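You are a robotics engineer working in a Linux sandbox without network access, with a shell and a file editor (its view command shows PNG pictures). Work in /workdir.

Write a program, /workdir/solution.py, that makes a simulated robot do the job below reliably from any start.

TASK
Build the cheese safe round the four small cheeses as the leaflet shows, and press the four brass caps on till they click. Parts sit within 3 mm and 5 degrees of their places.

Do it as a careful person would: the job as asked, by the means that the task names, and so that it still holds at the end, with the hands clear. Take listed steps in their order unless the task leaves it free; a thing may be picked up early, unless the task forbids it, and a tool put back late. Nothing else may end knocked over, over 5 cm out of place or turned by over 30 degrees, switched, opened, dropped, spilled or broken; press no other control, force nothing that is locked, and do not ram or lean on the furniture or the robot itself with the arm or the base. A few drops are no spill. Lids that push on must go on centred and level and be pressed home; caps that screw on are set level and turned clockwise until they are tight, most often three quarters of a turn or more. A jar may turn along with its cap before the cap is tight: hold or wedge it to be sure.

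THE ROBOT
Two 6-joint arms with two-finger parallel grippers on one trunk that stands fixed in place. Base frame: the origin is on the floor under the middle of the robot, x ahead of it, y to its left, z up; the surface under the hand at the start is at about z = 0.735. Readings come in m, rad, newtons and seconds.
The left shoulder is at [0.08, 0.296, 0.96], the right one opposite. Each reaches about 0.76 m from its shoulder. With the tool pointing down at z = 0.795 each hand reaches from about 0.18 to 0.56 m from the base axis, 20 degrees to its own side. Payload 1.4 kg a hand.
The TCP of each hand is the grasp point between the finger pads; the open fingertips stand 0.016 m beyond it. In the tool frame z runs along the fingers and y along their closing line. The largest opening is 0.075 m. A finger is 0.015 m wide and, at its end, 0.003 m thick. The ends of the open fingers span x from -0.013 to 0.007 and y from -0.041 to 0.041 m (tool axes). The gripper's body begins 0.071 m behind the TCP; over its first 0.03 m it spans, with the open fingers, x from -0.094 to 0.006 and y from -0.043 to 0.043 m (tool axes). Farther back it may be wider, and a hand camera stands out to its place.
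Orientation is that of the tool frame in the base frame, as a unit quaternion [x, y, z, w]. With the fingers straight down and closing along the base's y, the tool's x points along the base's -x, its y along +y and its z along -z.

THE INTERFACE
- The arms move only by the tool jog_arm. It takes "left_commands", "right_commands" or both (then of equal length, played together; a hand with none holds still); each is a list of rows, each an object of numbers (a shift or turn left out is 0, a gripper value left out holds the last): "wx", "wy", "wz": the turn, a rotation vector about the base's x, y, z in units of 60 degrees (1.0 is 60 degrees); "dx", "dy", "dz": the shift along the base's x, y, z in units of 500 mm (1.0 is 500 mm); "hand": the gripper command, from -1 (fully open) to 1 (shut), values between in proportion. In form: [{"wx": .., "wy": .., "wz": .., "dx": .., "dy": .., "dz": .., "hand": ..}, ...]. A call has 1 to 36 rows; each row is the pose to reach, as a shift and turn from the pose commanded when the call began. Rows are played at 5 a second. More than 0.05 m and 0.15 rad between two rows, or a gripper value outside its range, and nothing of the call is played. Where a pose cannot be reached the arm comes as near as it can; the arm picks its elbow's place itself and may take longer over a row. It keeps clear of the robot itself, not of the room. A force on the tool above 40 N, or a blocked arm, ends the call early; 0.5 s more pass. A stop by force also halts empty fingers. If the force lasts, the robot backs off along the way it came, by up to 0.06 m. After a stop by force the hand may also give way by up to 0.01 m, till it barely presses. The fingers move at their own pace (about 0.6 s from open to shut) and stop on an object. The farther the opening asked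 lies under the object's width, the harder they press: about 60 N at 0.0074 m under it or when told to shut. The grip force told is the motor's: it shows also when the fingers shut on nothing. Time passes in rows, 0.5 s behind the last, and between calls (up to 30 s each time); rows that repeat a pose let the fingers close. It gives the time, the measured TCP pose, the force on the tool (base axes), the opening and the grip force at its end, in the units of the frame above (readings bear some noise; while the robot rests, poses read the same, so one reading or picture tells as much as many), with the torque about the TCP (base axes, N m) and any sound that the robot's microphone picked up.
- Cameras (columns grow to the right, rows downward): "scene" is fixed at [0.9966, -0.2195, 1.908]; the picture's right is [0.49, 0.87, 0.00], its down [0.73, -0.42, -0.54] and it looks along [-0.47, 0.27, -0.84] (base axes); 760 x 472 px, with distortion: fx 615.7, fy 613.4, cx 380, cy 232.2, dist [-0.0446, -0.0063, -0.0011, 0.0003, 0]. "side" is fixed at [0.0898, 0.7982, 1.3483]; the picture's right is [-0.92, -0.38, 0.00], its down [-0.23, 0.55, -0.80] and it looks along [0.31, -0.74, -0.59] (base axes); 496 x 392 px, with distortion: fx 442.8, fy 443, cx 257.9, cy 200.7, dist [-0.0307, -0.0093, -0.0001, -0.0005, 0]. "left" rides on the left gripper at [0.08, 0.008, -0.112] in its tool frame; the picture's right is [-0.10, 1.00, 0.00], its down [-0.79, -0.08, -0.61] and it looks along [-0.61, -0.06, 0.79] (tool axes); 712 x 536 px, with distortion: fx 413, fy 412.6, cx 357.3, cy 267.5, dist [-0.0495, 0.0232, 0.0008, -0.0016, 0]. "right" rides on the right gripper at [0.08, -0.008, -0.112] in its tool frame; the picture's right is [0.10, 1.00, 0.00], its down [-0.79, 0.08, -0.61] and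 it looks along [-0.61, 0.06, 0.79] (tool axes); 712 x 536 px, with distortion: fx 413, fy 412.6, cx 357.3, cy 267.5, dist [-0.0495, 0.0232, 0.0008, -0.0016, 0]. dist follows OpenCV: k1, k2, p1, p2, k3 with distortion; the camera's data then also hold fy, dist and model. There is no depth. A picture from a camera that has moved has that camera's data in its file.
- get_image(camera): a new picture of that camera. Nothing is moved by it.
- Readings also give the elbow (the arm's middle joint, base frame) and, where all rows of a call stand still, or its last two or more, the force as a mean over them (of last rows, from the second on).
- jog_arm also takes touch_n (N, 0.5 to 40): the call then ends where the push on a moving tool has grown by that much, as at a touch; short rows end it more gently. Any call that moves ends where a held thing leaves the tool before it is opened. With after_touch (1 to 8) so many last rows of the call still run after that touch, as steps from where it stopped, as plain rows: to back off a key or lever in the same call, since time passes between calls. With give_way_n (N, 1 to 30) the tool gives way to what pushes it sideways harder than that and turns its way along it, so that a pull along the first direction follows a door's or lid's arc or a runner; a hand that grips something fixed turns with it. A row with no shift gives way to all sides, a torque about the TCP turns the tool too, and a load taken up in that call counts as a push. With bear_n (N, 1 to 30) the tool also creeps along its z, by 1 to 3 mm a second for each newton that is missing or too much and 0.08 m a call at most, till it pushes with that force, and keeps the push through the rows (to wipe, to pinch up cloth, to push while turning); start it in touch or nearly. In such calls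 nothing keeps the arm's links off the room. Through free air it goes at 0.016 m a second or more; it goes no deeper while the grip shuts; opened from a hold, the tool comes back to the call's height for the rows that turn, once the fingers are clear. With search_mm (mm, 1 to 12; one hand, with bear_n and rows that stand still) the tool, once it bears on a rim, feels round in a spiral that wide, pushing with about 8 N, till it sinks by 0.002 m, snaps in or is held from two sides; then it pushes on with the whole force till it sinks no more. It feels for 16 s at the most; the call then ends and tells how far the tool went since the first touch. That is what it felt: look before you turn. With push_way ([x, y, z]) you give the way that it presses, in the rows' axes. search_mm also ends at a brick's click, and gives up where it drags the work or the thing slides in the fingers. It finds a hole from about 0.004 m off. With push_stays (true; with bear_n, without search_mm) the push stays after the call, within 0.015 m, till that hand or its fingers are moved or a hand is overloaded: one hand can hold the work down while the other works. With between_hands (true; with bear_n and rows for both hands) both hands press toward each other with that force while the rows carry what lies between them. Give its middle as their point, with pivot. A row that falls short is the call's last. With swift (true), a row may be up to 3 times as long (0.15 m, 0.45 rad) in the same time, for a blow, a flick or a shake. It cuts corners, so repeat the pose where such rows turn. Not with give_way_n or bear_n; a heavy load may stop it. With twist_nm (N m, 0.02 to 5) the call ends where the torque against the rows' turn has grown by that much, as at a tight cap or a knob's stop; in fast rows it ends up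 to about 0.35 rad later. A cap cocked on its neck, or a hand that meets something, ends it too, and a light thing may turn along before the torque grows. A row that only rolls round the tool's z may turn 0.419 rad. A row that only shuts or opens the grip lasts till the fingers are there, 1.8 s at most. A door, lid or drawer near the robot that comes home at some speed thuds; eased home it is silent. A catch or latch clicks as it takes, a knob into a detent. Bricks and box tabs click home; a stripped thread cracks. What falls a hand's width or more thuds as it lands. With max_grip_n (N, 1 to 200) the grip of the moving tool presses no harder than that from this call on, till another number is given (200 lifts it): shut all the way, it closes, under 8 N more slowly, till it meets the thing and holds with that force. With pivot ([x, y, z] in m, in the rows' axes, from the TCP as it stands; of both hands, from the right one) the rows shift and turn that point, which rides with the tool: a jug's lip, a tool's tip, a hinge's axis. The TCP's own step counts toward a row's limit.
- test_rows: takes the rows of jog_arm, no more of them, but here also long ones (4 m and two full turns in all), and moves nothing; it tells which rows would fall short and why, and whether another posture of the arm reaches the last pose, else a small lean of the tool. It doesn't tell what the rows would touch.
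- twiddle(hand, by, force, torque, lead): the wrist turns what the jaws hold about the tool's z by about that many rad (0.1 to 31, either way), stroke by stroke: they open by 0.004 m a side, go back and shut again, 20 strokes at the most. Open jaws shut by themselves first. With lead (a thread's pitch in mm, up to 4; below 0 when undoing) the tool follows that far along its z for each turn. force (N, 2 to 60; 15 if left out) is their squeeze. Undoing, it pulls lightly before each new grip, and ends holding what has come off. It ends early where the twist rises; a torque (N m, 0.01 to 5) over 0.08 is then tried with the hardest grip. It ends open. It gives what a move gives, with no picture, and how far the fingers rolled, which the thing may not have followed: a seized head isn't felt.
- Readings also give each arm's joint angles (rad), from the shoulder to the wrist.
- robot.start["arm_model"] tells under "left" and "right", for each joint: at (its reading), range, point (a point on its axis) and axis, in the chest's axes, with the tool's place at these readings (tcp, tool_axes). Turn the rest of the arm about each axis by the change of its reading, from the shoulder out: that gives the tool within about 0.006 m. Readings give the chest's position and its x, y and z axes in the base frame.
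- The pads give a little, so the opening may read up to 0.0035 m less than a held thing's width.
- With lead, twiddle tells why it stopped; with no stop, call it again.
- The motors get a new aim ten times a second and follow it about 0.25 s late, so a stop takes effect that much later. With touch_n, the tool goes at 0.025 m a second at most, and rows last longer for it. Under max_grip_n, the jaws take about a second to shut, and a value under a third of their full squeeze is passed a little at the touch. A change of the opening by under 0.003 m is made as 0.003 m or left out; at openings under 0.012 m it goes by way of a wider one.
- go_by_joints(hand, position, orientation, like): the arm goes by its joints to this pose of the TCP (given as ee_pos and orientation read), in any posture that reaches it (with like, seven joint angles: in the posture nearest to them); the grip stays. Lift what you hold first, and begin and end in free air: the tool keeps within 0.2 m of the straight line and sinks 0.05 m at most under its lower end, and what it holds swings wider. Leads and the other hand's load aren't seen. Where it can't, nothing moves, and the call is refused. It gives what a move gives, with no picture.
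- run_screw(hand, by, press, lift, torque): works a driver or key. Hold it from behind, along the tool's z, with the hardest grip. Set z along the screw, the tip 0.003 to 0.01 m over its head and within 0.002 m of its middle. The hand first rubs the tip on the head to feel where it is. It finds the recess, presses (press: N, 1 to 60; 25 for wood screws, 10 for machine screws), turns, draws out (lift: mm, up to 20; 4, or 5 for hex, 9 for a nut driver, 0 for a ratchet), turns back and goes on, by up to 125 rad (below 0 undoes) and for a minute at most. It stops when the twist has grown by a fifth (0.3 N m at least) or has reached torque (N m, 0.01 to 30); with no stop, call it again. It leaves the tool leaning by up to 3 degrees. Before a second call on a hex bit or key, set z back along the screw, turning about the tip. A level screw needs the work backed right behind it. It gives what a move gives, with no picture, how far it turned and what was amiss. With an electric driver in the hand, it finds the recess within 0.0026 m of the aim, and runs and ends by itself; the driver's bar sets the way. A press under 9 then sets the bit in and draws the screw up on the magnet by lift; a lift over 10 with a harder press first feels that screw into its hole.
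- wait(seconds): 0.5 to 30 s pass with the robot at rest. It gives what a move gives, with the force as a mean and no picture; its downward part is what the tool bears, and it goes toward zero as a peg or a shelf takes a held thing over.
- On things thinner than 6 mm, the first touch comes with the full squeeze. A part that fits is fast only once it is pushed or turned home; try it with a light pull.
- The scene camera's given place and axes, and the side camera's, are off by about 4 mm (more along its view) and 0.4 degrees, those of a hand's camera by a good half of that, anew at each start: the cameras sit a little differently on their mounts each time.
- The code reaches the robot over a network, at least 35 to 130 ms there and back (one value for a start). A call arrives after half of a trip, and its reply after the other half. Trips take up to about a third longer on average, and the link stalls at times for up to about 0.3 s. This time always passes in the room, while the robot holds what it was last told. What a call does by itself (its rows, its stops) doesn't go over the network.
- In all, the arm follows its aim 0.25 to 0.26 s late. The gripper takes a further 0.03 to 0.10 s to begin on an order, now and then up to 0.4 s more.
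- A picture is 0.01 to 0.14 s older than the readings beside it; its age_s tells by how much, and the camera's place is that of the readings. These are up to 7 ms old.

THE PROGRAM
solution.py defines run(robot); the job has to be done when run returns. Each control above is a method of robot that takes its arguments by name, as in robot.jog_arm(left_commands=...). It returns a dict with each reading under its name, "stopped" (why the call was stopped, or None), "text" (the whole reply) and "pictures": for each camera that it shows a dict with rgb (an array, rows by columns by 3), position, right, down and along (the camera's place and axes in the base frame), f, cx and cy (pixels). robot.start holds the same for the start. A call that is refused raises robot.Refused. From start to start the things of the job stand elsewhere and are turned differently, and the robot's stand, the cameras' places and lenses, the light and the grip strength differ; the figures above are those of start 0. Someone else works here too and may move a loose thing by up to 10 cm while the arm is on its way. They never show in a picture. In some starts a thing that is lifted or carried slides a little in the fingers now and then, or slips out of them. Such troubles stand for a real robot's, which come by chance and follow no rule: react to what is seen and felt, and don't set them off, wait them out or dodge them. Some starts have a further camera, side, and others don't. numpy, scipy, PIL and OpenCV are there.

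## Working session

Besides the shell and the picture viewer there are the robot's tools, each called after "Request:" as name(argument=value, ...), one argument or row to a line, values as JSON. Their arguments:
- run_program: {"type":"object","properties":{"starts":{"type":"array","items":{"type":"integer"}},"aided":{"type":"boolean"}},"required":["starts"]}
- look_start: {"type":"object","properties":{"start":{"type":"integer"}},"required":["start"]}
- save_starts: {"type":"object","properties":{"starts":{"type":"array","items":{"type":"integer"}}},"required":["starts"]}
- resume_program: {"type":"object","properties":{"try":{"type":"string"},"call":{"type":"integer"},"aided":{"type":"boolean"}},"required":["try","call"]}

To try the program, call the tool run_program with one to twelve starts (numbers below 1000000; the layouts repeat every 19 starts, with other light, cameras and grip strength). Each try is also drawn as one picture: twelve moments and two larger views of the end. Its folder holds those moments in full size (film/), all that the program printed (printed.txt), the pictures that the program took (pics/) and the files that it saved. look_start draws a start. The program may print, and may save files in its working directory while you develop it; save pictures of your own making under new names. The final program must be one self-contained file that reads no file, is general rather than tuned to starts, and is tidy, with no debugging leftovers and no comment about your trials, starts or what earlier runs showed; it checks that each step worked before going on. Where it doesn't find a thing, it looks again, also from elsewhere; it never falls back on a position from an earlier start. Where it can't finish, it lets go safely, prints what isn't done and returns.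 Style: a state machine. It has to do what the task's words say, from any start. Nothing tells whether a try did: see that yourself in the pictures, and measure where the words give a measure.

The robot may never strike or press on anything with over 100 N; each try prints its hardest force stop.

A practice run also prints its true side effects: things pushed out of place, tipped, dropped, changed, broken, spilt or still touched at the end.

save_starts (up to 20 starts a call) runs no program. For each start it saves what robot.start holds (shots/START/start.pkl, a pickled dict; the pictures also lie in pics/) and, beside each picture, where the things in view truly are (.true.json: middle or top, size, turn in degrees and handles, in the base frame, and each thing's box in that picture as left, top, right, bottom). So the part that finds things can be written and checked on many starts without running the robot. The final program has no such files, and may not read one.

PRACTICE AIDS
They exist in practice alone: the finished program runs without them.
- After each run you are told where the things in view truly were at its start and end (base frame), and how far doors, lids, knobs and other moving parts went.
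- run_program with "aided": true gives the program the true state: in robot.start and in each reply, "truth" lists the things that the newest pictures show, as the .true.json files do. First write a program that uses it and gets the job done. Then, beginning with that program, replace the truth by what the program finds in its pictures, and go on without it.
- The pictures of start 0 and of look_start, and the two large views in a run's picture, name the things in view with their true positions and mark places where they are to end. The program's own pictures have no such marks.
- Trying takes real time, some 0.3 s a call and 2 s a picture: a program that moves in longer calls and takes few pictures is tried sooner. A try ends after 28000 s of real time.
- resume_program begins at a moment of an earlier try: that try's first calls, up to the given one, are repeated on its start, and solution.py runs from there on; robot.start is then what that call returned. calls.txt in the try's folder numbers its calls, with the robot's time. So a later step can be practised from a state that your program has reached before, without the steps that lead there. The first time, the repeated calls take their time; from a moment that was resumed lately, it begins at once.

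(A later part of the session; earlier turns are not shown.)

```bash
cd /workdir && cat src/70_cell.py
```

```text
# ---------------------------------------------------------------- the table as the robot knows it

KIT = {"base": 1, "roof": 1, "holder": 1, "panel": 4, "stand": 1, "post": 4, "leaflet": 1, "rack": 1, "cheese": 4, "cap": 4}
TURNS = {SHAPES["rack"]: (range(0, 180, 30), 8), SHAPES["bare cap"]: (range(0, 360, 45), 16),
         SHAPES["cheese"]: (range(0, 360, 24), 10), SHAPES["shaded cheese"]: (range(0, 180, 20), 9),
         SHAPES["leaflet"]: ((-4, 0, 4), 3)}
LANDMARKS = {"base": 3.0, "roof": 2.0, "panel": 1.0, "rack": 0.8, "post": 0.5}      # how surely each is fitted
PATCHES = spots(np.arange(0.23, 0.84, 0.05), np.arange(-0.5, 0.51, 0.05), TABLE + 0.01)
CHART = np.stack(np.meshgrid(np.arange(120) * 0.01, np.arange(200) * 0.01 - 1, indexing="ij"), -1)


class Thing(Frame):
    def __init__(self, belief, kind):
        super().__init__(belief, np.eye(4), spread(1, 1))
        self.kind, self.shape = kind, SHAPES[kind]
        self.known = self.sure = self.home = False          # found, seen from near by, in its place
        self.glances = 0                                    # spent on it since it was last found
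        self.handy = False                                  # will be within reach when its turn comes
        self.astray = False                                 # it has got away from the hand or from its spot
        self.fallen = False                                 # a post or panel that has got away, and may lie in any way
        self.views = []                                     # the last few looks for it since it got away
        self.members, self.whole = [], None                 # the parts that stand fast in it, and its shape with them

    @property
    def looks(self):
        return self.whole if self.members else self.shape

    def carry(self, members):
        self.members, self.whole = members, joined(self.shape, [(t.local, t.shape) for t in members])

    @property
    def hand(self):
        return self.parent if isinstance(self.parent, Arm) else None

    @property
    def middle(self):
        return apply(self.T, self.shape.middle)

    def play(self, size):
        """The covariance of a slip by about this many mm: in the fingers if it is held, else where it stands."""
        if self.hand:
            A, cov = adjoint(inv(self.local)), spread(np.array([1, 0.2, 1]) * size, np.array([0.4, 1.5, 0.4]) * size)
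        else:
            A = adjoint(inv(self.T) @ pose(None, self.middle))
            cov = spread(size, size) if self.fallen else spread(np.array([1, 1, 0.3]) * size, np.array([0.3, 0.3, 1.5]) * size)
        return A @ cov @ A.T


class Cell:
    """The robot, its cameras and the things before it."""

    def __init__(self, robot):
        self.robot, self.belief, self.rng = robot, Belief(), np.random.default_rng(0)
        self.arms = {side: Arm(self, side) for side in SIDES}
        self.left, self.right = self.arms.values()
        self.left.other, self.right.other = self.right, self.left
        self.cameras, self.lenses = {}, {}
        self.things = [Thing(self.belief, kind) for kind, count in KIT.items() for _ in range(count)]
        for name, data in robot.start["pictures"].items():
            self.lenses[name] = Picture(name, data)
            if name in SIDES:
                self.cameras[name] = Frame(self.belief, MOUNTS[name], spread(np.array([1.3, 1.3, 3]), 0.22), self.arms[name])
            else:
                self.cameras[name] = Frame(self.belief, self.lenses[name].given, spread(np.array([4, 4, 8]), 0.4))
        self.imagined, self.dropped, self.watched, self.unseen = [], [], [], np.ones(len(PATCHES), bool)
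        self.last_loss, self.snaps = PATCHES.mean(0), 0
        self.ground = 0.16 + 3 * np.maximum(CHART[..., 0] - 0.6, 0)

    def call(self, control, **arguments):
        """Uses a control of the robot, and counts the snaps that it hears."""
        try:
            reply = getattr(self.robot, control)(**arguments)
        except self.robot.Refused as refusal:
            raise Trouble(str(refusal)) from refusal
        self.snaps += any(sound in str(reply.get("heard")) for sound in ("snap", "click"))
        return reply

    def known(self, *kinds):
        return [t for t in self.things if t.known and (not kinds or t.kind in kinds)]

    def obstacles(self, ignore=()):
        gone = {place.kind for place in self.imagined}
        there = [t for t in self.known() if t not in ignore and t.kind not in gone and not t.hand]
        return [(t.T, t.shape) for t in there] + [(place.seats()[0], SHAPES[place.kind]) for place in self.imagined]

    @contextlib.contextmanager
    def when_filled(self, steps):
        """Plans made meanwhile reckon with the safe as it will stand after some steps."""
        self.imagined = sum(steps, [])
        try:
            yield
        finally:
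            self.imagined = []

    def chart(self):
        """Sets how low the arms may go. They keep high until the tall things are known, and always away from the kit."""
        sure = [t for t in self.known() if t.sure]
        kinds = {t.kind for t in sure}
        if {"holder", "stand"} <= kinds:
            away = np.min([np.linalg.norm(CHART - t.middle[:2], axis=-1) - t.shape.radius for t in sure], 0)
            ground = np.maximum(away - 0.1, -0.004) + 3 * np.maximum(CHART[..., 0] - 0.6, 0) * ("leaflet" not in kinds)
            self.ground = np.minimum(self.ground, ground)
        if "leaflet" in kinds:
            self.ground = np.minimum(self.ground, 0.16)

    def floor(self, P):
        i, j = (np.clip((P[..., k] - CHART[0, 0, k]) / 0.01, 0, CHART.shape[k] - 1).astype(int) for k in (0, 1))
        return TABLE + self.ground[i, j]

    def shoot(self, camera):
        return Picture(camera, self.call("get_image", camera=camera)["pictures"][camera])

    def blockers(self, but=None, postures=None):
        """All that may hide a thing from a camera: (pose, shape) pairs."""
        found = [(t.T, t.shape) for t in self.known() if not but or t not in (but, *but.members)]
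        for arm in self.arms.values():
            F = arm.frames((postures or {}).get(arm, arm.q))
            found += [(F[-1], hand_shape(round(arm.opening / MM)))] + [(F[k], shape) for k, shape in LIMBS]
        return found

    def sight(self, picture, camera_pose, shape, blockers):
        """A function that tells which edges of a shape the picture shows, at a pose in the camera's axes."""
        others = [(inv(T) @ camera_pose, other) for T, other in blockers]

        def visible(T):
            E = shape.seen_from(inv(T)[:3, 3])
            P = apply(T, E[:, AT])
            shown = picture.shows(P)
            return E[shown][~hidden(others, P[shown])]
        return visible

    def see_fingers(self, picture):
        """Learns from the fingers' outline how a hand's camera sits on it."""
        arm, camera = self.arms[picture.camera], self.cameras[picture.camera]
        edges = hand_shape(round(arm.opening / MM, 1)).edges
        fit = Fit(picture, lambda T: edges, inv(camera.local), self.belief.doubt(camera, arm), self.rng)
        if fit.share > 0.6:
            self.belief.learn(camera, arm, fit.information * 0.5, fit.evidence * 0.5)
        return fit

    def match(self, picture, thing, slips=()):
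        camera = self.cameras[picture.camera]
        visible = self.sight(picture, camera.T, thing.looks, self.blockers(thing))
        return Fit(picture, visible, self.belief.relative(camera, thing)[0], self.belief.doubt(camera, thing, slips),
                   self.rng, thing.shape.rough)

    def allows(self, picture, thing, T):
        """Whether a thing may be at T in the camera's axes. By its outline alone, an empty ring would pass for a cheese."""
        if thing.kind != "cheese" or thing.hand:
            return True
        others = [(inv(other) @ self.cameras[picture.camera].T, shape) for other, shape in self.blockers(thing)]
        return bool(unevenness(picture, apply(T, thing.shape.middle), others)[0] < 1)

    def in_view(self, picture, thing):
        """The share of a thing's edges that the picture should show."""
        camera = self.cameras[picture.camera]
        T = self.belief.relative(camera, thing)[0]
        if not picture.shows(apply(T, thing.looks.balls[::7, :3])).any():
            return 0.0
        shown = self.sight(picture, camera.T, thing.looks, self.blockers(thing))(T)
        return len(shown) / np.clip(len(thing.looks.seen_from(inv(T)[:3, 3])), 1, 300) * (len(shown) >= 14)

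    def look(self, camera, *wanted):
        return self.study(self.shoot(camera), *wanted)

    def study(self, picture, *wanted):
        """Learns from a few landmarks and the wanted things in a picture. Tells for each in sight whether it was found."""
        eye, members = self.cameras[picture.camera], [m for t in self.things for m in t.members]
        shares = {t: self.in_view(picture, t) for t in self.known() if t in wanted or t.kind in LANDMARKS and t not in members}
        worth = {t: share * LANDMARKS.get(t.kind, 0.2) / max(0.2, np.linalg.norm(t.T[:3, 3] - eye.T[:3, 3]))
                 for t, share in shares.items() if share > (0.15 if t in wanted else 0.25)}
        seen, arm = {}, eye.parent
        for k, t in enumerate(sorted(worth, key=worth.get, reverse=True)):
            if k < 4 or t in wanted:
                first = arm and t.kind in ("base", "roof") and not t.hand and not any(seen.values()) and shares[t] > 0.25
                seen[t] = self.see(picture, t, 0.62, [arm.wobble(3), arm.wobble(9)] if first else [])
        for t in wanted:
            if seen.get(t) is False and t.kind != "base":
                seen[t] = self.see(picture, t, 0.55, self.excuses(t, arm))
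        self.watched = [t for t in wanted if seen.get(t) and t.hand not in (None, arm)]
        return seen

    def excuses(self, thing, arm):
        """The slips that may be why the camera on an arm doesn't find a thing where it should be."""
        slips = [(thing, thing.play(size)) for size in ((2, 6, 14) if thing.hand and thing.kind in LANDMARKS else (2, 6))]
        if not thing.hand:
            return [] if thing.home else slips
        if thing.hand is not arm:
            return [thing.hand.wobble(3)] + slips
        return [] if thing in self.watched else slips

    def see(self, picture, thing, least, slips=()):
        """Fits one thing and learns from it. One of some slips is believed if it fits much better with that."""
        def merit(fit):
            return fit.share * (fit.surprise < 30) * self.allows(picture, thing, fit.T)

        fit, (node, more) = self.match(picture, thing), (thing, 0)
        for slip in slips:
            other = self.match(picture, thing, [slip]) if merit(fit) < 0.8 else fit
            if merit(other) > max(0.66, merit(fit) + 0.12):
                fit, (node, more) = other, slip
        if merit(fit) > least:
            node.loosen(more)
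            self.belief.learn(self.cameras[picture.camera], thing, fit.information, fit.evidence)
        return bool(merit(fit) > least)

    def best_pose(self, picture, clue, seed, blockers):
        """Fits a shape near a seed, in all the turns that colours don't tell apart. Gives the best fit's merit and pose.
        A lying cap is tried once more from that pose, as its two ends look much alike."""
        eye, shape, cap = self.cameras[picture.camera].T, clue.shape, clue.shape is SHAPES["bare cap"]
        visible, (turns, yaw) = self.sight(picture, eye, shape, blockers), TURNS.get(shape, ((0,), 5))

        def tried(T, turn, sideways, yaw):
            middle = apply(T, shape.middle)
            T = pose(rz(turn * DEG), middle) @ moved(T, -middle)
            fit = Fit(picture, visible, inv(eye) @ T, clue.doubt(T, sideways, yaw), self.rng, shape.rough)
            if fit.count <= 0.4 * len(shape.seen_from(inv(fit.T)[:3, 3])):
                return 0.0, T
            return fit.share - 0.1 * fit.misfit + (0.25 * hollowness(picture, fit.T) if cap else 0), eye @ fit.T

        if shape in (SHAPES["bare cap"], SHAPES["cheese"], SHAPES["shaded cheese"]) and lean(seed) < 0.5:
            turns, yaw = (0,), 0.1
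        fits = [tried(seed, turn, 0.8 * clue.step / MM, yaw) for turn in turns]
        merit, T = max(fits, key=lambda fit: fit[0])
        if cap and lean(seed) > 1 and merit > 0.5:
            fits += [tried(T, turn, 1.2, 8) for turn in (0, 90, 180, 270)]
        return max(fits, key=lambda fit: fit[0])

    def near(self, picture, thing):
        return np.linalg.norm(thing.middle - self.cameras[picture.camera].T[:3, 3]) < 0.4 + 1.2 * thing.shape.radius

    def remember(self, thing, picture):
        view = picture, self.cameras[picture.camera].T, {arm: arm.q for arm in self.arms.values()}
        thing.views = thing.views[-4:] + [view]

    def scenes(self, thing):
        return [(picture, eye, self.blockers(None, postures)) for picture, eye, postures in thing.views]

    def support(self, scenes, clue, T, presumed):
        """The share of its edges that some scenes show of a shape at T; near a presumed share where few are in sight."""
        fits = [Fit(picture, self.sight(picture, eye, clue.shape, blockers), inv(eye) @ T, clue.doubt(T, 3, 3),
                    self.rng, clue.shape.rough) for picture, eye, blockers in scenes]
        return (sum(fit.count * fit.share for fit in fits) + 40 * presumed) / (sum(fit.count for fit in fits) + 40)

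    def seek(self, picture, kind, former):
        """Looks all over a picture, and at some former poses, for the missing things of a kind. Takes in what it finds.
        A cheese that has tumbled looks much like the marble, so the earlier looks for it have to agree."""
        missing = [t for t in self.things if t.kind == kind and not t.known]
        if not missing or kind not in CLUES:
            return
        eye, blockers, found = self.cameras[picture.camera].T, self.blockers(), []
        missing.sort(key=lambda t: not t.astray)
        scenes = self.scenes(missing[0])
        if kind == "cheese" and missing[0].astray and picture.camera in SIDES:
            self.remember(missing[0], picture)
        for clue in (clue for clue in CLUES[kind] if missing[0].astray or not clue.rare):
            seeds = clue.seeds(picture, eye, blockers)
            seeds += [(0.8, T) for T in former if abs(lean(T) - lean(clue.rest)) < 0.3]
            if kind == "cap":
                seeds = [(score - clutter(picture, eye, apply(T, clue.shape.middle)), T) for score, T in seeds]
            for score, seed in sorted(seeds, key=lambda seed: -seed[0])[:len(missing) + len(former) + clue.tries]:
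                merit, T = self.best_pose(picture, clue, seed, blockers)
                if merit > 0.55 and merit + 0.5 * score > clue.worth and self.allows(picture, missing[0], inv(eye) @ T):
                    agreed = self.support(scenes, clue, T, 0.69) - 0.69
                    if agreed > -0.015:
                        found.append((merit + 0.5 * score + 2 * agreed, T, clue))
        for merit, T, clue in sorted(found, key=lambda entry: -entry[0]):
            core = apply(T, clue.shape.middle + 0.7 * (clue.shape.balls[:, :3] - clue.shape.middle))
            decoy = self.guesses_at(kind, apply(T, clue.shape.middle), 0.02) > (5 if picture.camera in SIDES else 0)
            if missing and not decoy and clearance(np.c_[core, 0 * core[:, 0]][None], self.obstacles())[0] > 0:
                self.take_in(picture, missing.pop(0), clue, T)
                note("  found", kind, apply(T, clue.shape.middle), round(merit, 2))

    def guesses_at(self, kind, spot, within):
        """How often a thing of this kind has been guessed at a spot, and dropped."""
        return sum(k == kind and np.linalg.norm(spot - other) < within for k, other in self.dropped)

    def take_in(self, picture, thing, clue, T):
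        """Enters a thing that has been found. A cap, being small, and a cheese that may have tumbled have to be found twice."""
        eye = self.cameras[picture.camera]
        thing.reset(T, clue.doubt(T, 15, 12))
        visible = self.sight(picture, eye.T, clue.shape, self.blockers())
        fit = Fit(picture, visible, inv(eye.T) @ T, clue.doubt(T, 2, 2), self.rng, clue.shape.rough)
        if fit.count:
            self.belief.learn(eye, thing, fit.information, fit.evidence)
        thing.shape, thing.known, thing.sure, thing.glances = clue.shape, True, False, 0
        plain = self.near(picture, thing) and fit.share > 0.7 and self.in_view(picture, thing) > 0.6
        twice = thing.kind == "cap" or thing.kind == "cheese" and thing.astray
        if thing.kind == "leaflet" or plain and (not twice or self.guesses_at(thing.kind, thing.middle, 0.008)):
            self.confirm(thing)

    def confirm(self, thing):
        """A thing has been seen from near by. The parts that stand in it now count one by one."""
        thing.shape = thing.shape if thing.kind == "cheese" else SHAPES[thing.kind]
        thing.sure, thing.glances, thing.views = True, 0, []
        kind, poses = ROWS.get(thing.kind, (None, ()))
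        for part, local in zip((t for t in self.things if t.kind == kind), poses):
            part.reset(local, spread(np.array([0.7, 0.7, 0.4]), 0.6), thing)
            part.known = part.sure = True

    def lose(self, thing):
        thing.known = thing.sure = thing.handy = False
        thing.fallen, thing.glances = thing.kind in FALLEN, 0

    def disbelieve(self, thing):
        """What was taken for a thing may be something else; the spot counts against later guesses."""
        self.dropped += [(thing.kind, thing.middle)] * 3
        self.lose(thing)

    def suspect(self, spot):
        """Begins a search anew, from a spot outwards."""
        self.unseen[:], self.last_loss = True, spot

    def misplace(self, thing):
        """A part has got away from where it was."""
        self.lose(thing)
        self.suspect(thing.middle)
        thing.astray, thing.views = True, []
        for other in self.known(*FALLEN) if thing.fallen else ():
            if not other.home and np.linalg.norm(other.middle - thing.middle) < 0.2:
                other.loosen(spread(1, np.array([3, 3, 1])))

    def hunt(self, thing, haunts):
        """Looks from a new side at where a post or panel got away.
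        Seeks it in the last few such views: anywhere near, and at some likely poses."""
        clue, spot, thing.glances = FALLEN[thing.kind], np.r_[thing.middle[:2], TABLE + 0.04], thing.glances + 1
        picture = self.glance(spot, shun=[eye[:3, 3] for _, eye, _ in thing.views])
        if picture:
            self.remember(thing, picture)
        if len(thing.views) < 3:
            return
        unlike = [SHAPES[kind] for kind in ("base", *ROWS, *FALLEN) if kind != thing.kind]
        scenes = self.scenes(thing)
        views = [(picture, eye, unexplained(picture, eye, [(T, s.painted or s.solids) for T, s in blockers if s not in unlike]))
                 for picture, eye, blockers in scenes]
        poses = [clue.turned(T, R) for T in clue.guesses(views, spot, self.obstacles(), self.rng) for R in clue.turns]
        rated = [(self.support(scenes, clue, T, 0), T) for T in poses]
        rated += [(self.support(scenes, clue, T, 0) + 0.04, T) for T in (thing.T, *haunts)]
        best, T = max(rated, key=lambda entry: entry[0])
        note("hunt", round(best, 2), apply(T, clue.shape.middle), round(lean(T) / DEG))
        if best > 0.72 - 0.02 * thing.glances:
            if thing.kind == "panel":       # its foot and its top look alike; it has come down on its foot
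                T = min(T, clue.turned(T, rx(np.pi)), key=lambda T: np.linalg.norm((T[:3, 3] - spot)[:2]) + 2 * T[2, 3])
            T = max(T @ about_z(4 if thing.kind == "post" else 2), key=lambda T: T[2, :3] @ clue.rest[2, :3])
            thing.reset(T, clue.doubt(T, 4, 3))
            thing.known = True
            self.confirm(thing)
            self.glance(thing.middle, thing)

    def follow(self, base):
        """The fixed camera looks whether the safe has been shifted, and finds it again."""
        picture, eye = self.shoot("scene"), self.cameras["scene"].T
        if self.in_view(picture, base) < 0.3 or self.see(picture, base, 0.6):
            return False
        visible, doubt = self.sight(picture, eye, base.looks, self.blockers(base)), CLUES["base"][0].doubt(base.T, 18, 12)
        ways = np.arange(-2, 3) * 0.04
        fits = [Fit(picture, visible, inv(eye) @ moved(base.T, way), doubt, self.rng) for way in spots(ways, ways, 0)]
        best = max(fits, key=lambda fit: fit.share * (fit.count > 60))
        if best.share * (best.count > 60) < 0.68 or apart(base.T, eye @ best.T)[0] < 0.008:
            return False
        base.local = eye @ best.T
        base.loosen(CLUES["base"][0].doubt(base.T, 5, 3))
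        self.see(picture, base, 0.6)
        return True

    def check(self, thing):
        """Looks closely at a thing that is only guessed. What no close look confirms is dropped."""
        thing.glances += 1
        self.glance(thing.middle, thing)
        if thing.known and not thing.sure and thing.glances > 3:
            self.disbelieve(thing)

    def scan(self, picture, *wanted):
        """Takes stock in a picture: checks what was only seen from afar, and seeks what is missing."""
        eye = self.cameras[picture.camera]
        guessed = [t for t in self.known() if not t.sure and self.near(picture, t) and self.in_view(picture, t) > 0.6]
        seen = self.study(picture, *{t: 0 for t in (*guessed, *wanted) if t.kind not in ("rack", "cheese", "cap")})
        if np.trace(self.belief.doubt(None, eye)[3:, 3:]) > (1.5 * DEG) ** 2 and self.known("base"):
            return
        for thing in guessed:
            if seen.get(thing) and thing.kind != "rack":
                self.confirm(thing)
            else:
                self.lose(thing)
                self.dropped.append((thing.kind, thing.middle))
                note("  again", thing.kind, thing.middle)
        former = [t.T for t in guessed if t.kind == "cap"]
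        for kind in KIT:
            self.seek(picture, kind, former if kind == "cap" else [])
        if picture.camera in SIDES:
            self.unseen &= ~self.in_sight(self.arms[picture.camera], self.arms[picture.camera].q, PATCHES)
        self.chart()

    def in_sight(self, arm, q, P, but=None):
        """Which points a hand's camera sees well from a posture."""
        eye = arm.frames(q)[-1] @ self.cameras[arm.side].local
        P = apply(inv(eye), P)
        good = self.lenses[arm.side].shows(P, 25) & (np.linalg.norm(P, axis=1) < 0.4 + (1.2 * but.shape.radius if but else 0.1))
        good[good] = ~hidden([(inv(T) @ eye, shape) for T, shape in self.blockers(but, {arm: q})], P[good])
        return good

    def glance(self, spot, thing=None, arms=None, shun=()):
        """Brings an empty hand to where its camera sees a spot, or a thing there, and most of what else is in doubt.
        It keeps away from the places to shun. Gives the picture, if there was a way."""
        guessed = [t for t in self.known() if not t.sure]
        others = np.vstack([PATCHES[self.unseen], *(t.middle + UP * t.shape.radius for t in guessed)])
        worth = np.r_[np.full(self.unseen.sum(), 0.01), np.full(len(guessed), 0.15)]
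        own = apply(thing.T, thing.shape.balls[::1 + len(thing.shape.balls) // 40, :3]) if thing else spot + hoop(40, 0) * MM
        marks = [(t.T[:3, 3] + 0.08 * np.c_[CORNERS, (0.3,) * 4], t) for t in self.known("base", "roof") if t is not thing]
        views, steep = [], bool(thing and thing.astray and thing.kind == "cheese")      # from above it is plain how it lies
        for arm in arms or [arm for arm in self.arms.values() if not arm.held]:
            for q in self.vantages(arm, spot, (0.3, 0.36) if thing is None or thing.shape.radius < 0.1 else (0.36, 0.46))[:40]:
                merit = 4 * self.in_sight(arm, q, own, thing).mean() + self.in_sight(arm, q, others) @ worth
                merit += 0.5 * max((self.in_sight(arm, q, *mark).mean() for mark in marks), default=0) - arm.stride(arm.q, q)
                eye = apply(arm.frames(q)[-1], MOUNTS[arm.side][:3, 3])
                merit += 12 * min((np.linalg.norm(eye - p) for p in shun), default=0) + 5 * steep * unit(eye - spot)[2]
                views.append((merit, arm, q))
        for _, arm, q in sorted(views, key=lambda view: -view[0])[:4]:
            try:
                arm.travel(q)
            except NoWay:
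                continue
            picture = self.shoot(arm.side)
            self.scan(picture, *[thing] * bool(thing and thing.fallen))
            return picture
        return None

    def vantages(self, arm, spot, ranges=(0.2, 0.25, 0.32, 0.42)):
        """Free postures from which a hand's camera sees a spot just past the fingertips; the nearer ones first."""
        way, slope, far, roll = (a.ravel() for a in np.meshgrid(np.arange(0, 360, 20) * DEG, np.arange(15, 80, 15) * DEG,
                                                                ranges, np.arange(-80, 81, 40) * DEG))
        R = rz(way) @ ry(slope) @ np.array([[0, 0, 1.0], [1, 0, 0], [0, 1, 0]]) @ rz(roll)
        eyes = spot - R[:, :, 2] * far[:, None]
        q, spare = arm.joints_for(pose(R @ rx(-15 * DEG), eyes) @ inv(self.cameras[arm.side].local), 1)
        order = [k for k in np.argsort(far + self.rng.uniform(0, 0.15, len(far))) if spare[k] > 0.12][:260]
        return q[order][arm.room(q[order], WIDEST) > 0.03] if order else q[:0]

    def information(self, arm, q, thing, origin):
        """What a hand's camera would tell of a thing from a posture, in the axes of a pose."""
        eye, lens = arm.frames(q)[-1] @ self.cameras[arm.side].local, self.lenses[arm.side]
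        T = inv(eye) @ thing.T
        edges = self.sight(lens, eye, thing.looks, self.blockers(thing, {arm: q}))(T)
        if len(edges) < 14:
            return np.zeros((6, 6))
        slope = Outline(lens, edges, T).slope @ adjoint(inv(thing.T) @ origin)
        return slope.T @ slope / (0.5 + len(edges) / 100)

    def watch(self, arm, thing, carrier, spot, anew=False):
        """Brings an empty hand to where its camera best tells how a thing lies to its carrier, at a spot."""
        origin = pose(None, spot)
        A = adjoint(inv(origin) @ thing.T)
        prior = np.linalg.inv(9 * A @ self.belief.doubt(carrier, thing) @ A.T + spread(0.7, 0.7))
        scale = np.array([1, 1, 0.3, 0.03, 0.03, 0.06]) ** 2

        def doubt_after(q):
            own = self.information(arm, q, thing, origin)
            rest = self.information(arm, q, carrier, origin) + np.linalg.inv(spread(3, 0.7))
            after = np.linalg.inv(prior + own @ np.linalg.solve(own + rest, rest))
            return np.sqrt(np.diag(after) @ scale) + 0.1 * MM * arm.stride(arm.q, q) * (-1 if anew else 1)

        stay = [arm.q] if arm.room(arm.q[None])[0] > 0.025 and not anew else []
        for q in sorted(stay + list(self.vantages(arm, spot)[:36]), key=doubt_after)[:3]:
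            try:
                if arm.stride(arm.q, q) > 0:
                    arm.travel(q, False)
                return True
            except NoWay:
                continue
        return False
```

```bash
cd /workdir && cat dev/rig.py; echo ------; cat dev/t_rep3.py; echo -----; cat dev/x_drop2.py; echo ----; cat dev/ed.py; ls dev/cells | tail; grep -n "def jiggle" -A22 src/60_arm.py; grep -n "def pushing" -A14 src/60_arm.py;  grep -n "def nodded" -A14 src/60_arm.py; grep -n "def settle" -A22 src/60_arm.py
```

```text
# development rig: loads the sources, adds logging, state files and truth helpers
exec(open('/workdir/dev/load.py').read()); exec(open('/workdir/dev/truth.py').read())
import copy
U=np.array([1e3]*3+[1/DEG]*3)
np.set_printoptions(precision=2,suppress=True,linewidth=220)
_log=open('log.txt','w') if '/runs/' in os.getcwd() or not os.getcwd().endswith('workdir') else sys.stdout
CALLS=[0]
def log(*a): print('[%d]'%CALLS[0],*a,file=_log,flush=True)
class Counted:
    def __init__(s,r,n=0): s.r=r; s.start=r.start; s.Refused=r.Refused; CALLS[0]=n; s.last=r.start
    def __getattr__(s,k):
        f=getattr(s.r,k)
        def g(**kw):
            out=f(**kw); CALLS[0]+=1; s.last=out; return out
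        return g
def add_thing(cell,k,T,cov):
    th=next(t for t in cell.things if t.kind==k and not t.known); th.reset(T,cov); th.known=th.sure=True; cell.chart(); return th
def seed_from_truth(cell):
    for t in cell.robot.start['truth']:
        k,T=true_pose(t)
        if k:
            tilt=0.05 if k in('base','roof','rack') else 1.0 if t['tilt']==0 else 12
            A=adjoint(shift(0,0,.013*(k=='cheese')))
            add_thing(cell,k,T,A@spread(np.array([.5,.5,.3]),np.array([tilt,tilt,.01 if k in('cheese','cap') else .5]))@A.T)
ALLSHAPES=[SHAPES[k] for k in ('base','roof','panel','rack','post','cheese','shaded cheese','cap','leaflet','stand','holder')]+[c.shape for v in CLUES.values() for c in v]+[SHAPES['whole post']]
def state_of(cell):
    nodes=cell.belief.nodes; S=[]
    for n in nodes:
        d={k:(('node',nodes.index(v)) if any(v is m for m in nodes) else v) for k,v in n.__dict__.items() if k not in('belief','cell','shape','reply','members','whole','views')}
        if hasattr(n,'members'): d['members']=[nodes.index(m) for m in n.members]
        if hasattr(n,'shape'): d['shape']=ALLSHAPES.index(n.shape)
        S.append((type(n).__name__,d))
    return dict(cov=cell.belief.cov,nodes=S,cameras={k:nodes.index(v) for k,v in cell.cameras.items()},things=[nodes.index(t) for t in cell.things],call=CALLS[0],more={k:v for k,v in cell.__dict__.items() if k in('dropped','unseen','last_loss','snaps','ground')})
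def cell_from(st,robot=None):
    cell=Cell.__new__(Cell); cell.robot=robot; cell.belief=B=Belief(); cell.rng=np.random.default_rng(0); B.cov=st['cov'].copy()
    B.nodes=[globals()[c].__new__(globals()[c]) for c,d in st['nodes']]
    for n,(c,d) in zip(B.nodes,st['nodes']):
        n.belief=B
        for k,v in d.items(): setattr(n,k,B.nodes[v[1]] if isinstance(v,tuple) and len(v)==2 and isinstance(v[0],str) and v[0]=='node' else v.copy() if isinstance(v,np.ndarray) else v)
        if c=='Arm': n.cell=cell
        if c=='Thing': n.handy=d.get('handy',False); n.shape=ALLSHAPES[n.shape]
    for n in B.nodes:
        if isinstance(n,Thing): n.glances=getattr(n,'glances',0); n.fallen=getattr(n,'fallen',False); n.views=[]; n.astray=getattr(n,'astray',False); M=[B.nodes[i] for i in getattr(n,'members',[])]; n.members=[]; n.whole=None; M and n.carry(M)
        if isinstance(n,Arm) and not hasattr(n,'sent'): n.sent=n.aim
    cell.last_loss=PATCHES.mean(0); cell.snaps=0; cell.dropped=[]; cell.watched=[]; cell.ground=0.16+3*np.maximum(CHART[...,0]-.6,0)
    cell.arms={n.side:n for n in B.nodes if isinstance(n,Arm)}; cell.left,cell.right=cell.arms['left'],cell.arms['right']
    cell.cameras={k:B.nodes[i] for k,i in st['cameras'].items()}; cell.things=[B.nodes[i] for i in st['things']]
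    cell.__dict__.update(copy.deepcopy(st['more'])); cell.imagined=[]; cell.chart(); lenses(cell)
    return cell
def save(cell,name,**extra): pickle.dump(dict(state_of(cell),extra=extra),open(name,'wb'))
def name_of(cell,t): return '%s%d'%(t.kind,[u for u in cell.things if u.kind==t.kind].index(t))
_snap,_match,_study=Cell.shoot,Cell.match,Cell.study
FITS=[]
def snap(cell,cam):
    reply=cell.call('get_image',camera=cam); data=reply['pictures'][cam]; cell.pic=Picture(cam,data); cell.truth=reply.get('truth')
    if _log is not sys.stdout: save(cell,'s%04d.pkl'%CALLS[0],cam=cam,truth=cell.truth,data={k:(cv2.imencode('.png',v)[1] if k=='rgb' else v) for k,v in data.items()})
    return cell.pic
def match(cell,pic,t,more=()):
    f=_match(cell,pic,t,more); FITS.append((t,f,pose_step(inv(cell.belief.relative(cell.cameras[pic.camera],t)[0])@f.T)*U)); return f
def study(cell,pic,*wanted):
    FITS.clear(); t0=time.process_time(); seen=_study(cell,pic,*wanted); cam=pic.camera
    log('look',cam,'%.1fs'%(time.process_time()-t0),' | '.join('%s%s n%d s%.2f x%.0f d%.1f,%.1f,%.1f r%.1f'%('' if seen.get(t) else '!',name_of(cell,t),f.count,f.share,f.surprise,*d[:3],np.linalg.norm(d[3:])) for t,f,d in FITS))
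    im=cv2.resize(pic.rgb.astype(np.uint8),None,fx=1.5,fy=1.5,interpolation=cv2.INTER_CUBIC)
    for t,f in {t:f for t,f,d in FITS}.items(): drawfit(pic,f,im,1.5)
    cell.overlay=im
    if _log is not sys.stdout: cv2.imwrite('l%04d.jpg'%CALLS[0],im[:,:,::-1])
    return seen
Cell.shoot=Cell.snap=snap; Cell.match,Cell.study=match,study
def replay(path):
    st=pickle.load(open(path,'rb')); cell=cell_from(st); d=dict(st['extra']['data']); d['rgb']=cv2.imdecode(d['rgb'],1)
    class R:
        def get_image(s,camera): return {'pictures':{camera:d}}
    cell.robot=R(); return cell,st['extra']['cam']
def resume(robot,path):
    st=pickle.load(open(glob.glob('/workdir/runs/'+path)[0],'rb')); return cell_from(st,Counted(robot,st['call'])),st['extra']
note=log
def lenses(cell):
    st=pickle.load(open('/workdir/shots/0/start.pkl','rb')); cell.lenses={k:Picture(k,v) for k,v in st['pictures'].items()}
def save_builder(b,state):
    cell=b.cell; ix=lambda t: None if t is None else cell.things.index(t); P=sum(b.steps,[]) if b.steps else []
    d={k:v for k,v in b.__dict__.items() if k not in('cell','steps','move','arm','thing','how','glances','resume')}
    H=lambda h:[k for k in HANDLING if HANDLING[k] is h][0]
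    m=None if not b.move else {k:(v.side if k=='arm' else ix(v) if k=='thing' else H(v) if k=='how' else (P.index(v) if v in P else ('slot',ix(v.carrier.thing),v.local) if isinstance(v,Slot) else v and v.poses) if k=='place' else v) for k,v in b.move.__dict__.items()}
    save(cell,'b%04d.pkl'%CALLS[0],state=state.__name__,placed=[ix(p.thing) for p in P],done=[p.done for p in P],presses=[p.presses for p in P],resume=b.resume.__name__,now=(b.arm and b.arm.side,ix(b.thing),b.how and H(b.how)),move=m,rest=d)
def load_builder(robot,path):
    cell,ex=resume(robot,path); b=Builder(cell); b.__dict__.update(ex['rest']); b.steps=places(cell.known('base')[0]) if ex['placed'] else []; P=sum(b.steps or [],[])
    for p,i in zip(P,ex['placed']): p.thing=None if i is None else cell.things[i]
    for p,d in zip(P,ex.get('done',[])): p.done=d
    for p,d in zip(P,ex.get('presses',[])): p.presses=d
    if 'done' not in ex:
        for p in P:
            if p.thing: p.fill(p.thing,min(p.seats(),key=lambda T:apart(T,p.thing.T)[1]))
    b.resume=getattr(b,ex.get('resume','choose'))
    if ex['move']:
        b.move=m=Move.__new__(Move); m.__dict__.update(ex['move']); m.arm=b.arm=cell.arms[m.arm]; m.thing=b.thing=cell.things[m.thing]
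        m.place=P[m.place] if isinstance(m.place,int) else None if m.place is None else Slot(cell.things[m.place[1]],m.place[2]) if isinstance(m.place,tuple) else Station(m.place); m.how=b.how=HANDLING[m.how]
    if ex.get('now') and ex['now'][0]: b.arm,b.thing,b.how=cell.arms[ex['now'][0]],cell.things[ex['now'][1]],HANDLING[ex['now'][2]]
    return b,getattr(b,ex['state'])
def describe(b):
    m=b.move; a=["move",b.thing.kind,b.arm.side,round(m.cost,1),b.thing.T[:3,3],type(m.place).__name__,"tilt",round(lean(b.thing.T@m.grip@pose(DOWN))/DEG)]
    return a+([round(lean(b.seat()@m.hold@pose(DOWN))/DEG),b.seat()[:3,3],m.grip[:3,3]/MM,m.short] if m.place else ['STROKE',m.way*1e3,'bank',np.arcsin((b.thing.T@m.grip)[2,1])/DEG])
def true_error(b):
    "error of the estimated part against its carrier, in the seat's axes (aided runs)"
    tr=getattr(b.cell,'truth',None); t=b.thing; base=b.cell.known('base')[0]
    if not tr: return ''
    B=[u for u in tr if 'base' in u['name']]; M=[u for u in tr if t.kind in u['name']]
    if not B or not M: return ''
    Bt=true_pose(B[0])[1]; Bt=min(Bt@about_z(4),key=lambda T:apart(T,base.T)[1]); E=Bt@inv(base.T)@t.T; u=min(M,key=lambda u:np.linalg.norm(u['centre']-E[:3,3]))
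    d=(apply(E,(0,0,u['size'][2]/2))-u['centre'])@(Bt@inv(base.T)@b.seat())[:3,:3]/MM
    if np.linalg.norm(d)>40: return ''
    return 'ERR %.1f %.1f %.1f yaw %.1f tilt %.1f/%.1f'%(*d,wrap(heading(E[:3,0])-u['yaw']*DEG,np.pi/2)/DEG*(t.kind not in('cheese','cap')),lean(E)/DEG,u['tilt'])
def drive(b,state,stop=lambda b,s:False,most=8,steps=MOST_STEPS):
    for _ in range(steps):
        save_builder(b,state); log('==',state.__name__)
        if stop(b,state): return
        try: state=state()
        except Trouble as e:
            log('TROUBLE',e); print('T',CALLS[0],str(e)[:60]); b.mishaps+=1; b.retries+=1; state=b.recover
        b.weary=b.mishaps>=most
        if state is None or b.weary and not (b.arm and b.arm.held) or b.mishaps>most+8: break
    log('== end'); b.finish()
def compare(cell,n):
    D=layout(n%19); out=[]; B=cell.known('base')
    for k,c in KIT.items():
        K=cell.known(k)
        if len(K)<c: out.append('MISS %s x%d'%(k,c-len(K)))
        out+=['UNSURE '+k for t in K if not t.sure]
        for T in D.get(k,[]):
            if not K: continue
            m=SHAPES[k].middle; t=min(K,key=lambda t:np.linalg.norm(apply(t.T,m)-apply(T,m))); d=apply(t.T,m)-apply(T,m)
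            if B: d-=(B[0].T[:3,3]-D['base'][0][:3,3])*[1,1,0]
            e=np.linalg.norm(d)*1000
            a=np.degrees(np.arccos(np.clip(t.T[:3,2]@T[:3,2],-1,1))) if k=='cap' else abs(lean(t.T)/DEG-[u['tilt'] for u in things_of(n%19) if 'cheese' in u['name'] and np.linalg.norm(u['centre']-apply(T,m))<.005][0]) if k=='cheese' else abs(wrap(heading(t.T[:3,0])-heading(T[:3,0]),np.pi if k in('rack','panel') else np.pi/2))/DEG
            if e>5 or a>(8 if k in('cap','cheese') else 2): out.append('%s e%.0f a%.0f'%(k,e,a))
    return out
def which(cell):
    B=cell.known('base')[0].T[:2,3]; R=cell.known('roof')[0].T[:2,3]
    return min(range(19),key=lambda n:np.linalg.norm(layout(n)['base'][0][:2,3]-B)+np.linalg.norm(layout(n)['roof'][0][:2,3]-R))
_call=Cell.call
def spy(cell,control,**kw):
    r=_call(cell,control,**kw); cell.last_truth=r.get('truth')
    if r.get('heard'): log('HEARD',r['heard'])
    return r
Cell.call=spy
------
exec(open('/workdir/dev/rig.py').read())
class R: start=None; Refused=Exception
b,state=load_builder(R(),'054_start918273/b0189.pkl'); cell=b.cell
const={}
for n in (377,378):
    c,cam=replay('runs/054_start918273/s%04d.pkl'%n); p=Picture(cam,c.robot.get_image(cam)['pictures'][cam]); a=c.arms[cam]; const[cam]=inv(a.reported(a.q))@p.given; cell.lenses[cam]=p
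def pic(n):
    f=glob.glob('runs/053_start918273/pics/%03d_*.png'%n)[0]; d=json.load(open(f[:-4]+'.json')); d['rgb']=cv2.imread(f)[:,:,::-1]; return Picture(f.split('_')[-1][:-4],d)
def go(n,opening=None):
    p=pic(n); a=cell.arms[p.camera]; a.advance(a.joints_for_reported(p.given@inv(const[p.camera])))
    if opening: a.opening=opening
    CALLS[0]=n; return p
_log=open('/dev/null','w'); W=cv2.imwrite; cv2.imwrite=lambda *a:None
tiles=[]; rack=cell.known('rack')[0]; base=cell.known('base')[0]
p=go(210); cell.study(p,base); eye=cell.cameras['left'].T
if _match(cell,p,rack).share<.6: rack.local=rack.local@pose(rz(np.pi/2)); print('turned',_match(cell,p,rack).share)
S=[pl.seats()[0] for pl in b.steps[1]]; u=[unevenness(p,apply(inv(eye)@s,(0,0,.013)))[0] for s in S]; print(u)
order=np.argsort(np.where(np.isfinite(u),u,0)); C=[t for t in cell.things if t.kind=='cheese']
for t,k in zip(C,order): t.reset(inv(rack.T)@S[k],spread(1,1),rack); t.home=True; t.shape=SHAPES['shaded cheese']
t=C[3]; t.home=False
B=Cell.best_pose
def bp(cell,picture,clue,seed,blockers):
    m,T=B(cell,picture,clue,seed,blockers); core = apply(T, clue.shape.middle + 0.7 * (clue.shape.balls[:, :3] - clue.shape.middle)); eye=cell.cameras[picture.camera].T
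    sc=[s for s,U_ in clue.seeds(picture,eye,blockers) if np.allclose(U_,seed)]
    y=np.percentile(pick(picture.cues(0)[BRASS],picture.project(apply(inv(eye)@T,clue.shape.middle)+circle(12,0,ANY,count=16)[:,AT])[None]),(20,50))
    print('   c%d'%CLUES['cheese'].index(clue),'score %.2f merit %.2f'%(sc[0],m),apply(seed,clue.shape.middle)*1e3,apply(T,clue.shape.middle)*1e3,'lean %.0f'%(lean(T)/DEG),'clear %.1f'%(1e3*clearance(np.c_[core, 0 * core[:, 0]][None], cell.obstacles())[0]),cell.allows(picture,t,inv(eye)@T),y); return m,T
Cell.best_pose=bp
for n in (210,213,215,221,233,247):
    p=go(n,0.0495 if n!=215 else 0.03); cell.study(p,base); t.known=t.sure=True; t.reset(inv(rack.T)@S[order[3]],spread(np.array([1.5,1.5,1.5]),2),rack); t.shape=SHAPES['shaded cheese']
    in_ring=cell.study(p,t).get(t); t.known=t.sure=False; t.astray=True; t.views=t.views if n<240 else []; cell.dropped=[]; cell.seek(p,'cheese',[])
    im=cv2.resize(p.rgb.astype(np.uint8),None,fx=1.5,fy=1.5,interpolation=cv2.INTER_CUBIC)
    for o in cell.known('cheese','rack'): drawfit(p,_match(cell,p,o),im,1.5)
    if t.known: drawfit(p,_match(cell,p,t),im,1.5)
    print(n,'taken for in the ring:',in_ring,'| found',t.known and (t.middle*1e3,round(lean(t.T)/DEG)))
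    im=cv2.resize(im[:640],(590,354),interpolation=cv2.INTER_AREA); cv2.putText(im,str(n),(5,20),0,.7,(255,255,0),2); tiles.append(im)
W('/workdir/v/a.png',np.vstack([np.hstack(tiles[i:i+3]) for i in range(0,len(tiles),3)])[:,:,::-1])
-----
exec(open('/workdir/dev/rig.py').read())
SEED,N,FROM=7,7,'061_start918273/b0358.pkl'
def run(robot):
    b,state=load_builder(robot,FROM); cell=b.cell; rng=np.random.default_rng(SEED)
    Builder.finish=lambda s:None
    def truth():
        r=cell.robot.get_image(camera='scene'); return [(np.round(u['centre'],3).tolist(),u['tilt']) for u in r['truth'] if 'cheese' in u['name']]
    for k in range(N):
        if k:
            others=[p for p in b.steps[1] if p.thing]; place=others[rng.integers(len(others))]; t=place.thing
            b.move=m=Move(cell,[t],place); b.arm,b.thing,b.how=m.arm,t,m.how
            s=b.reach(); 
            if s!=b.grasp: print('no reach'); return
            b.grasp(); b.reconsider(); arm=b.arm
            out=unit((place.seats()[0]-place.carrier.thing.T)[:3,3]*(1,1,0)); way=rz(rng.uniform(-2.2,2.2))@out*rng.uniform(.008,.035)
            arm.travel(arm.above(moved(b.tool_at(0.03),way),0.015)); arm.grip(b.how.ajar); b.resume=b.reconsider
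            arm.grip(0.056)
            print('drop',k,truth()); log('DROP',k); b.retries=1; b.mishaps=0
        c0=CALLS[0]
        drive(b,b.recover,lambda b,s:b.stage()!=1 or CALLS[0]>c0+130,most=6)
        print('  ->',b.stage(),CALLS[0]-c0,'calls',truth())
        if b.stage()==1: return
----
def sub(p,*pairs):
    p='/workdir/src/'+p if '/' not in p else p
    s=open(p).read()
    for a,b in pairs:
        assert s.count(a)==1,(p,a,s.count(a)); s=s.replace(a,b)
    open(p,'w').write(s)
def block(p,a,b,new):
    p='/workdir/src/'+p if '/' not in p else p
    s=open(p).read(); i=s.index(a); j=len(s) if b is None else s.index(b,i+1); open(p,'w').write(s[:i]+new+s[j:])
17.pkl
18.pkl
2.pkl
3.pkl
4.pkl
5.pkl
6.pkl
7.pkl
8.pkl
9.pkl
319:    def jiggle(self, q, shake):
320-        """Commands a posture and shakes about it, so that the joints and a load in touch don't stick."""
321-        self.steer(q, *[q + a * shake * SHAKE for a in (1, -1, 1, -1, 0)], step=0.0055)
322-
323-    def nodded(self, q, point, drop):
324-        """The posture in which the shoulder alone has taken a point of the tool's axes lower by drop.
325-        The other joints stay stuck in their friction, so this move keeps to its line."""
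326-        lever = self.levers(q, apply(self.frames(q)[-1], point))[2, 1]
327-        return q + np.eye(6)[1] * -drop / lever
295:    def pushing(self, q, point, force):
296-        """The command under which the soft joints, held at q, push with this force at a point."""
297-        return q + self.levers(q, point).T @ force / STIFFNESS
298-
299-    def above(self, T, height):
300-        """The posture for a tool pose raised by some height. If the arm is too short for that, the shoulder does the rest."""
301-        heights = np.linspace(height, 0, 8)
302-        q, spare = self.joints_for(moved(T, heights[:, None] * UP))
303-        if spare.max() <= 0:
304-            raise NoWay("out of reach")
305-        k = np.argmax(spare > min(0.1, 0.7 * spare.max()))
306-        return self.nodded(q[k], np.zeros(3), heights[k] - height)
307-
308-    def settle(self, T, point, within, tries=4, shake=1.0):
309-        """Brings the tool to T, judged sideways at a point in its axes. A fading shake frees the joints of friction."""
323:    def nodded(self, q, point, drop):
324-        """The posture in which the shoulder alone has taken a point of the tool's axes lower by drop.
325-        The other joints stay stuck in their friction, so this move keeps to its line."""
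326-        lever = self.levers(q, apply(self.frames(q)[-1], point))[2, 1]
327-        return q + np.eye(6)[1] * -drop / lever
308:    def settle(self, T, point, within, tries=4, shake=1.0):
309-        """Brings the tool to T, judged sideways at a point in its axes. A fading shake frees the joints of friction."""
310-        goal = self.joints_for(T)[0]
311-        for _ in range(tries):
312-            self.steer(*[goal + self.trim + a * shake * SHAKE for a in (0.6, -0.5, 0.4, -0.3, 0.2, 0)], step=0.03)
313-            self.trim = np.clip(self.trim + 0.3 * (goal - self.q), -0.4 * DEG, 0.4 * DEG)
314-            miss = apply(self.T, point) - apply(T, point)
315-            if np.linalg.norm(miss[:2]) < within:
316-                break
317-        return miss
318-
319-    def jiggle(self, q, shake):
320-        """Commands a posture and shakes about it, so that the joints and a load in touch don't stick."""
321-        self.steer(q, *[q + a * shake * SHAKE for a in (1, -1, 1, -1, 0)], step=0.0055)
322-
323-    def nodded(self, q, point, drop):
324-        """The posture in which the shoulder alone has taken a point of the tool's axes lower by drop.
325-        The other joints stay stuck in their friction, so this move keeps to its line."""
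326-        lever = self.levers(q, apply(self.frames(q)[-1], point))[2, 1]
327-        return q + np.eye(6)[1] * -drop / lever
```

```bash
cd /workdir && grep -n -i "roof" src/25_parts.py src/75_plan.py; sed -n 1,60p src/00_head.py
```

```text
src/25_parts.py:73:def roof_shape():
src/25_parts.py:103:SHAPES = {"base": base_shape(), "roof": roof_shape(), "panel": panel_shape(), "rack": rack_shape(), "leaflet": leaflet_shape(),
src/75_plan.py:5:ENTRIES = {"rack": RECESS, "cheese": 3, "post": SHOULDER, "panel": POST_TOP - SHOULDER, "roof": 23, "cap": 11}
src/75_plan.py:98:    roof = Place("roof", ground, (0, 0, eaves))
src/75_plan.py:100:    return [[rack], cheeses, posts, panels, [roof], caps]
src/75_plan.py:178:    "roof": Handling(26, 60, 10, 35, upright_grips(24, [(0, 41, 0)], range(-20, 51, 10))),
"""Build the little cheese safe: rack, cheeses, posts, panels, roof and caps, in the leaflet's order."""
import collections
import contextlib
import functools
import itertools
from types import SimpleNamespace

import cv2
import numpy as np
from scipy.spatial import ConvexHull
from scipy.spatial.transform import Rotation

MM = 0.001
DEG = np.pi / 180
UP = np.array([0.0, 0.0, 1.0])
SIDES = ("left", "right")
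TABLE = 0.735
```

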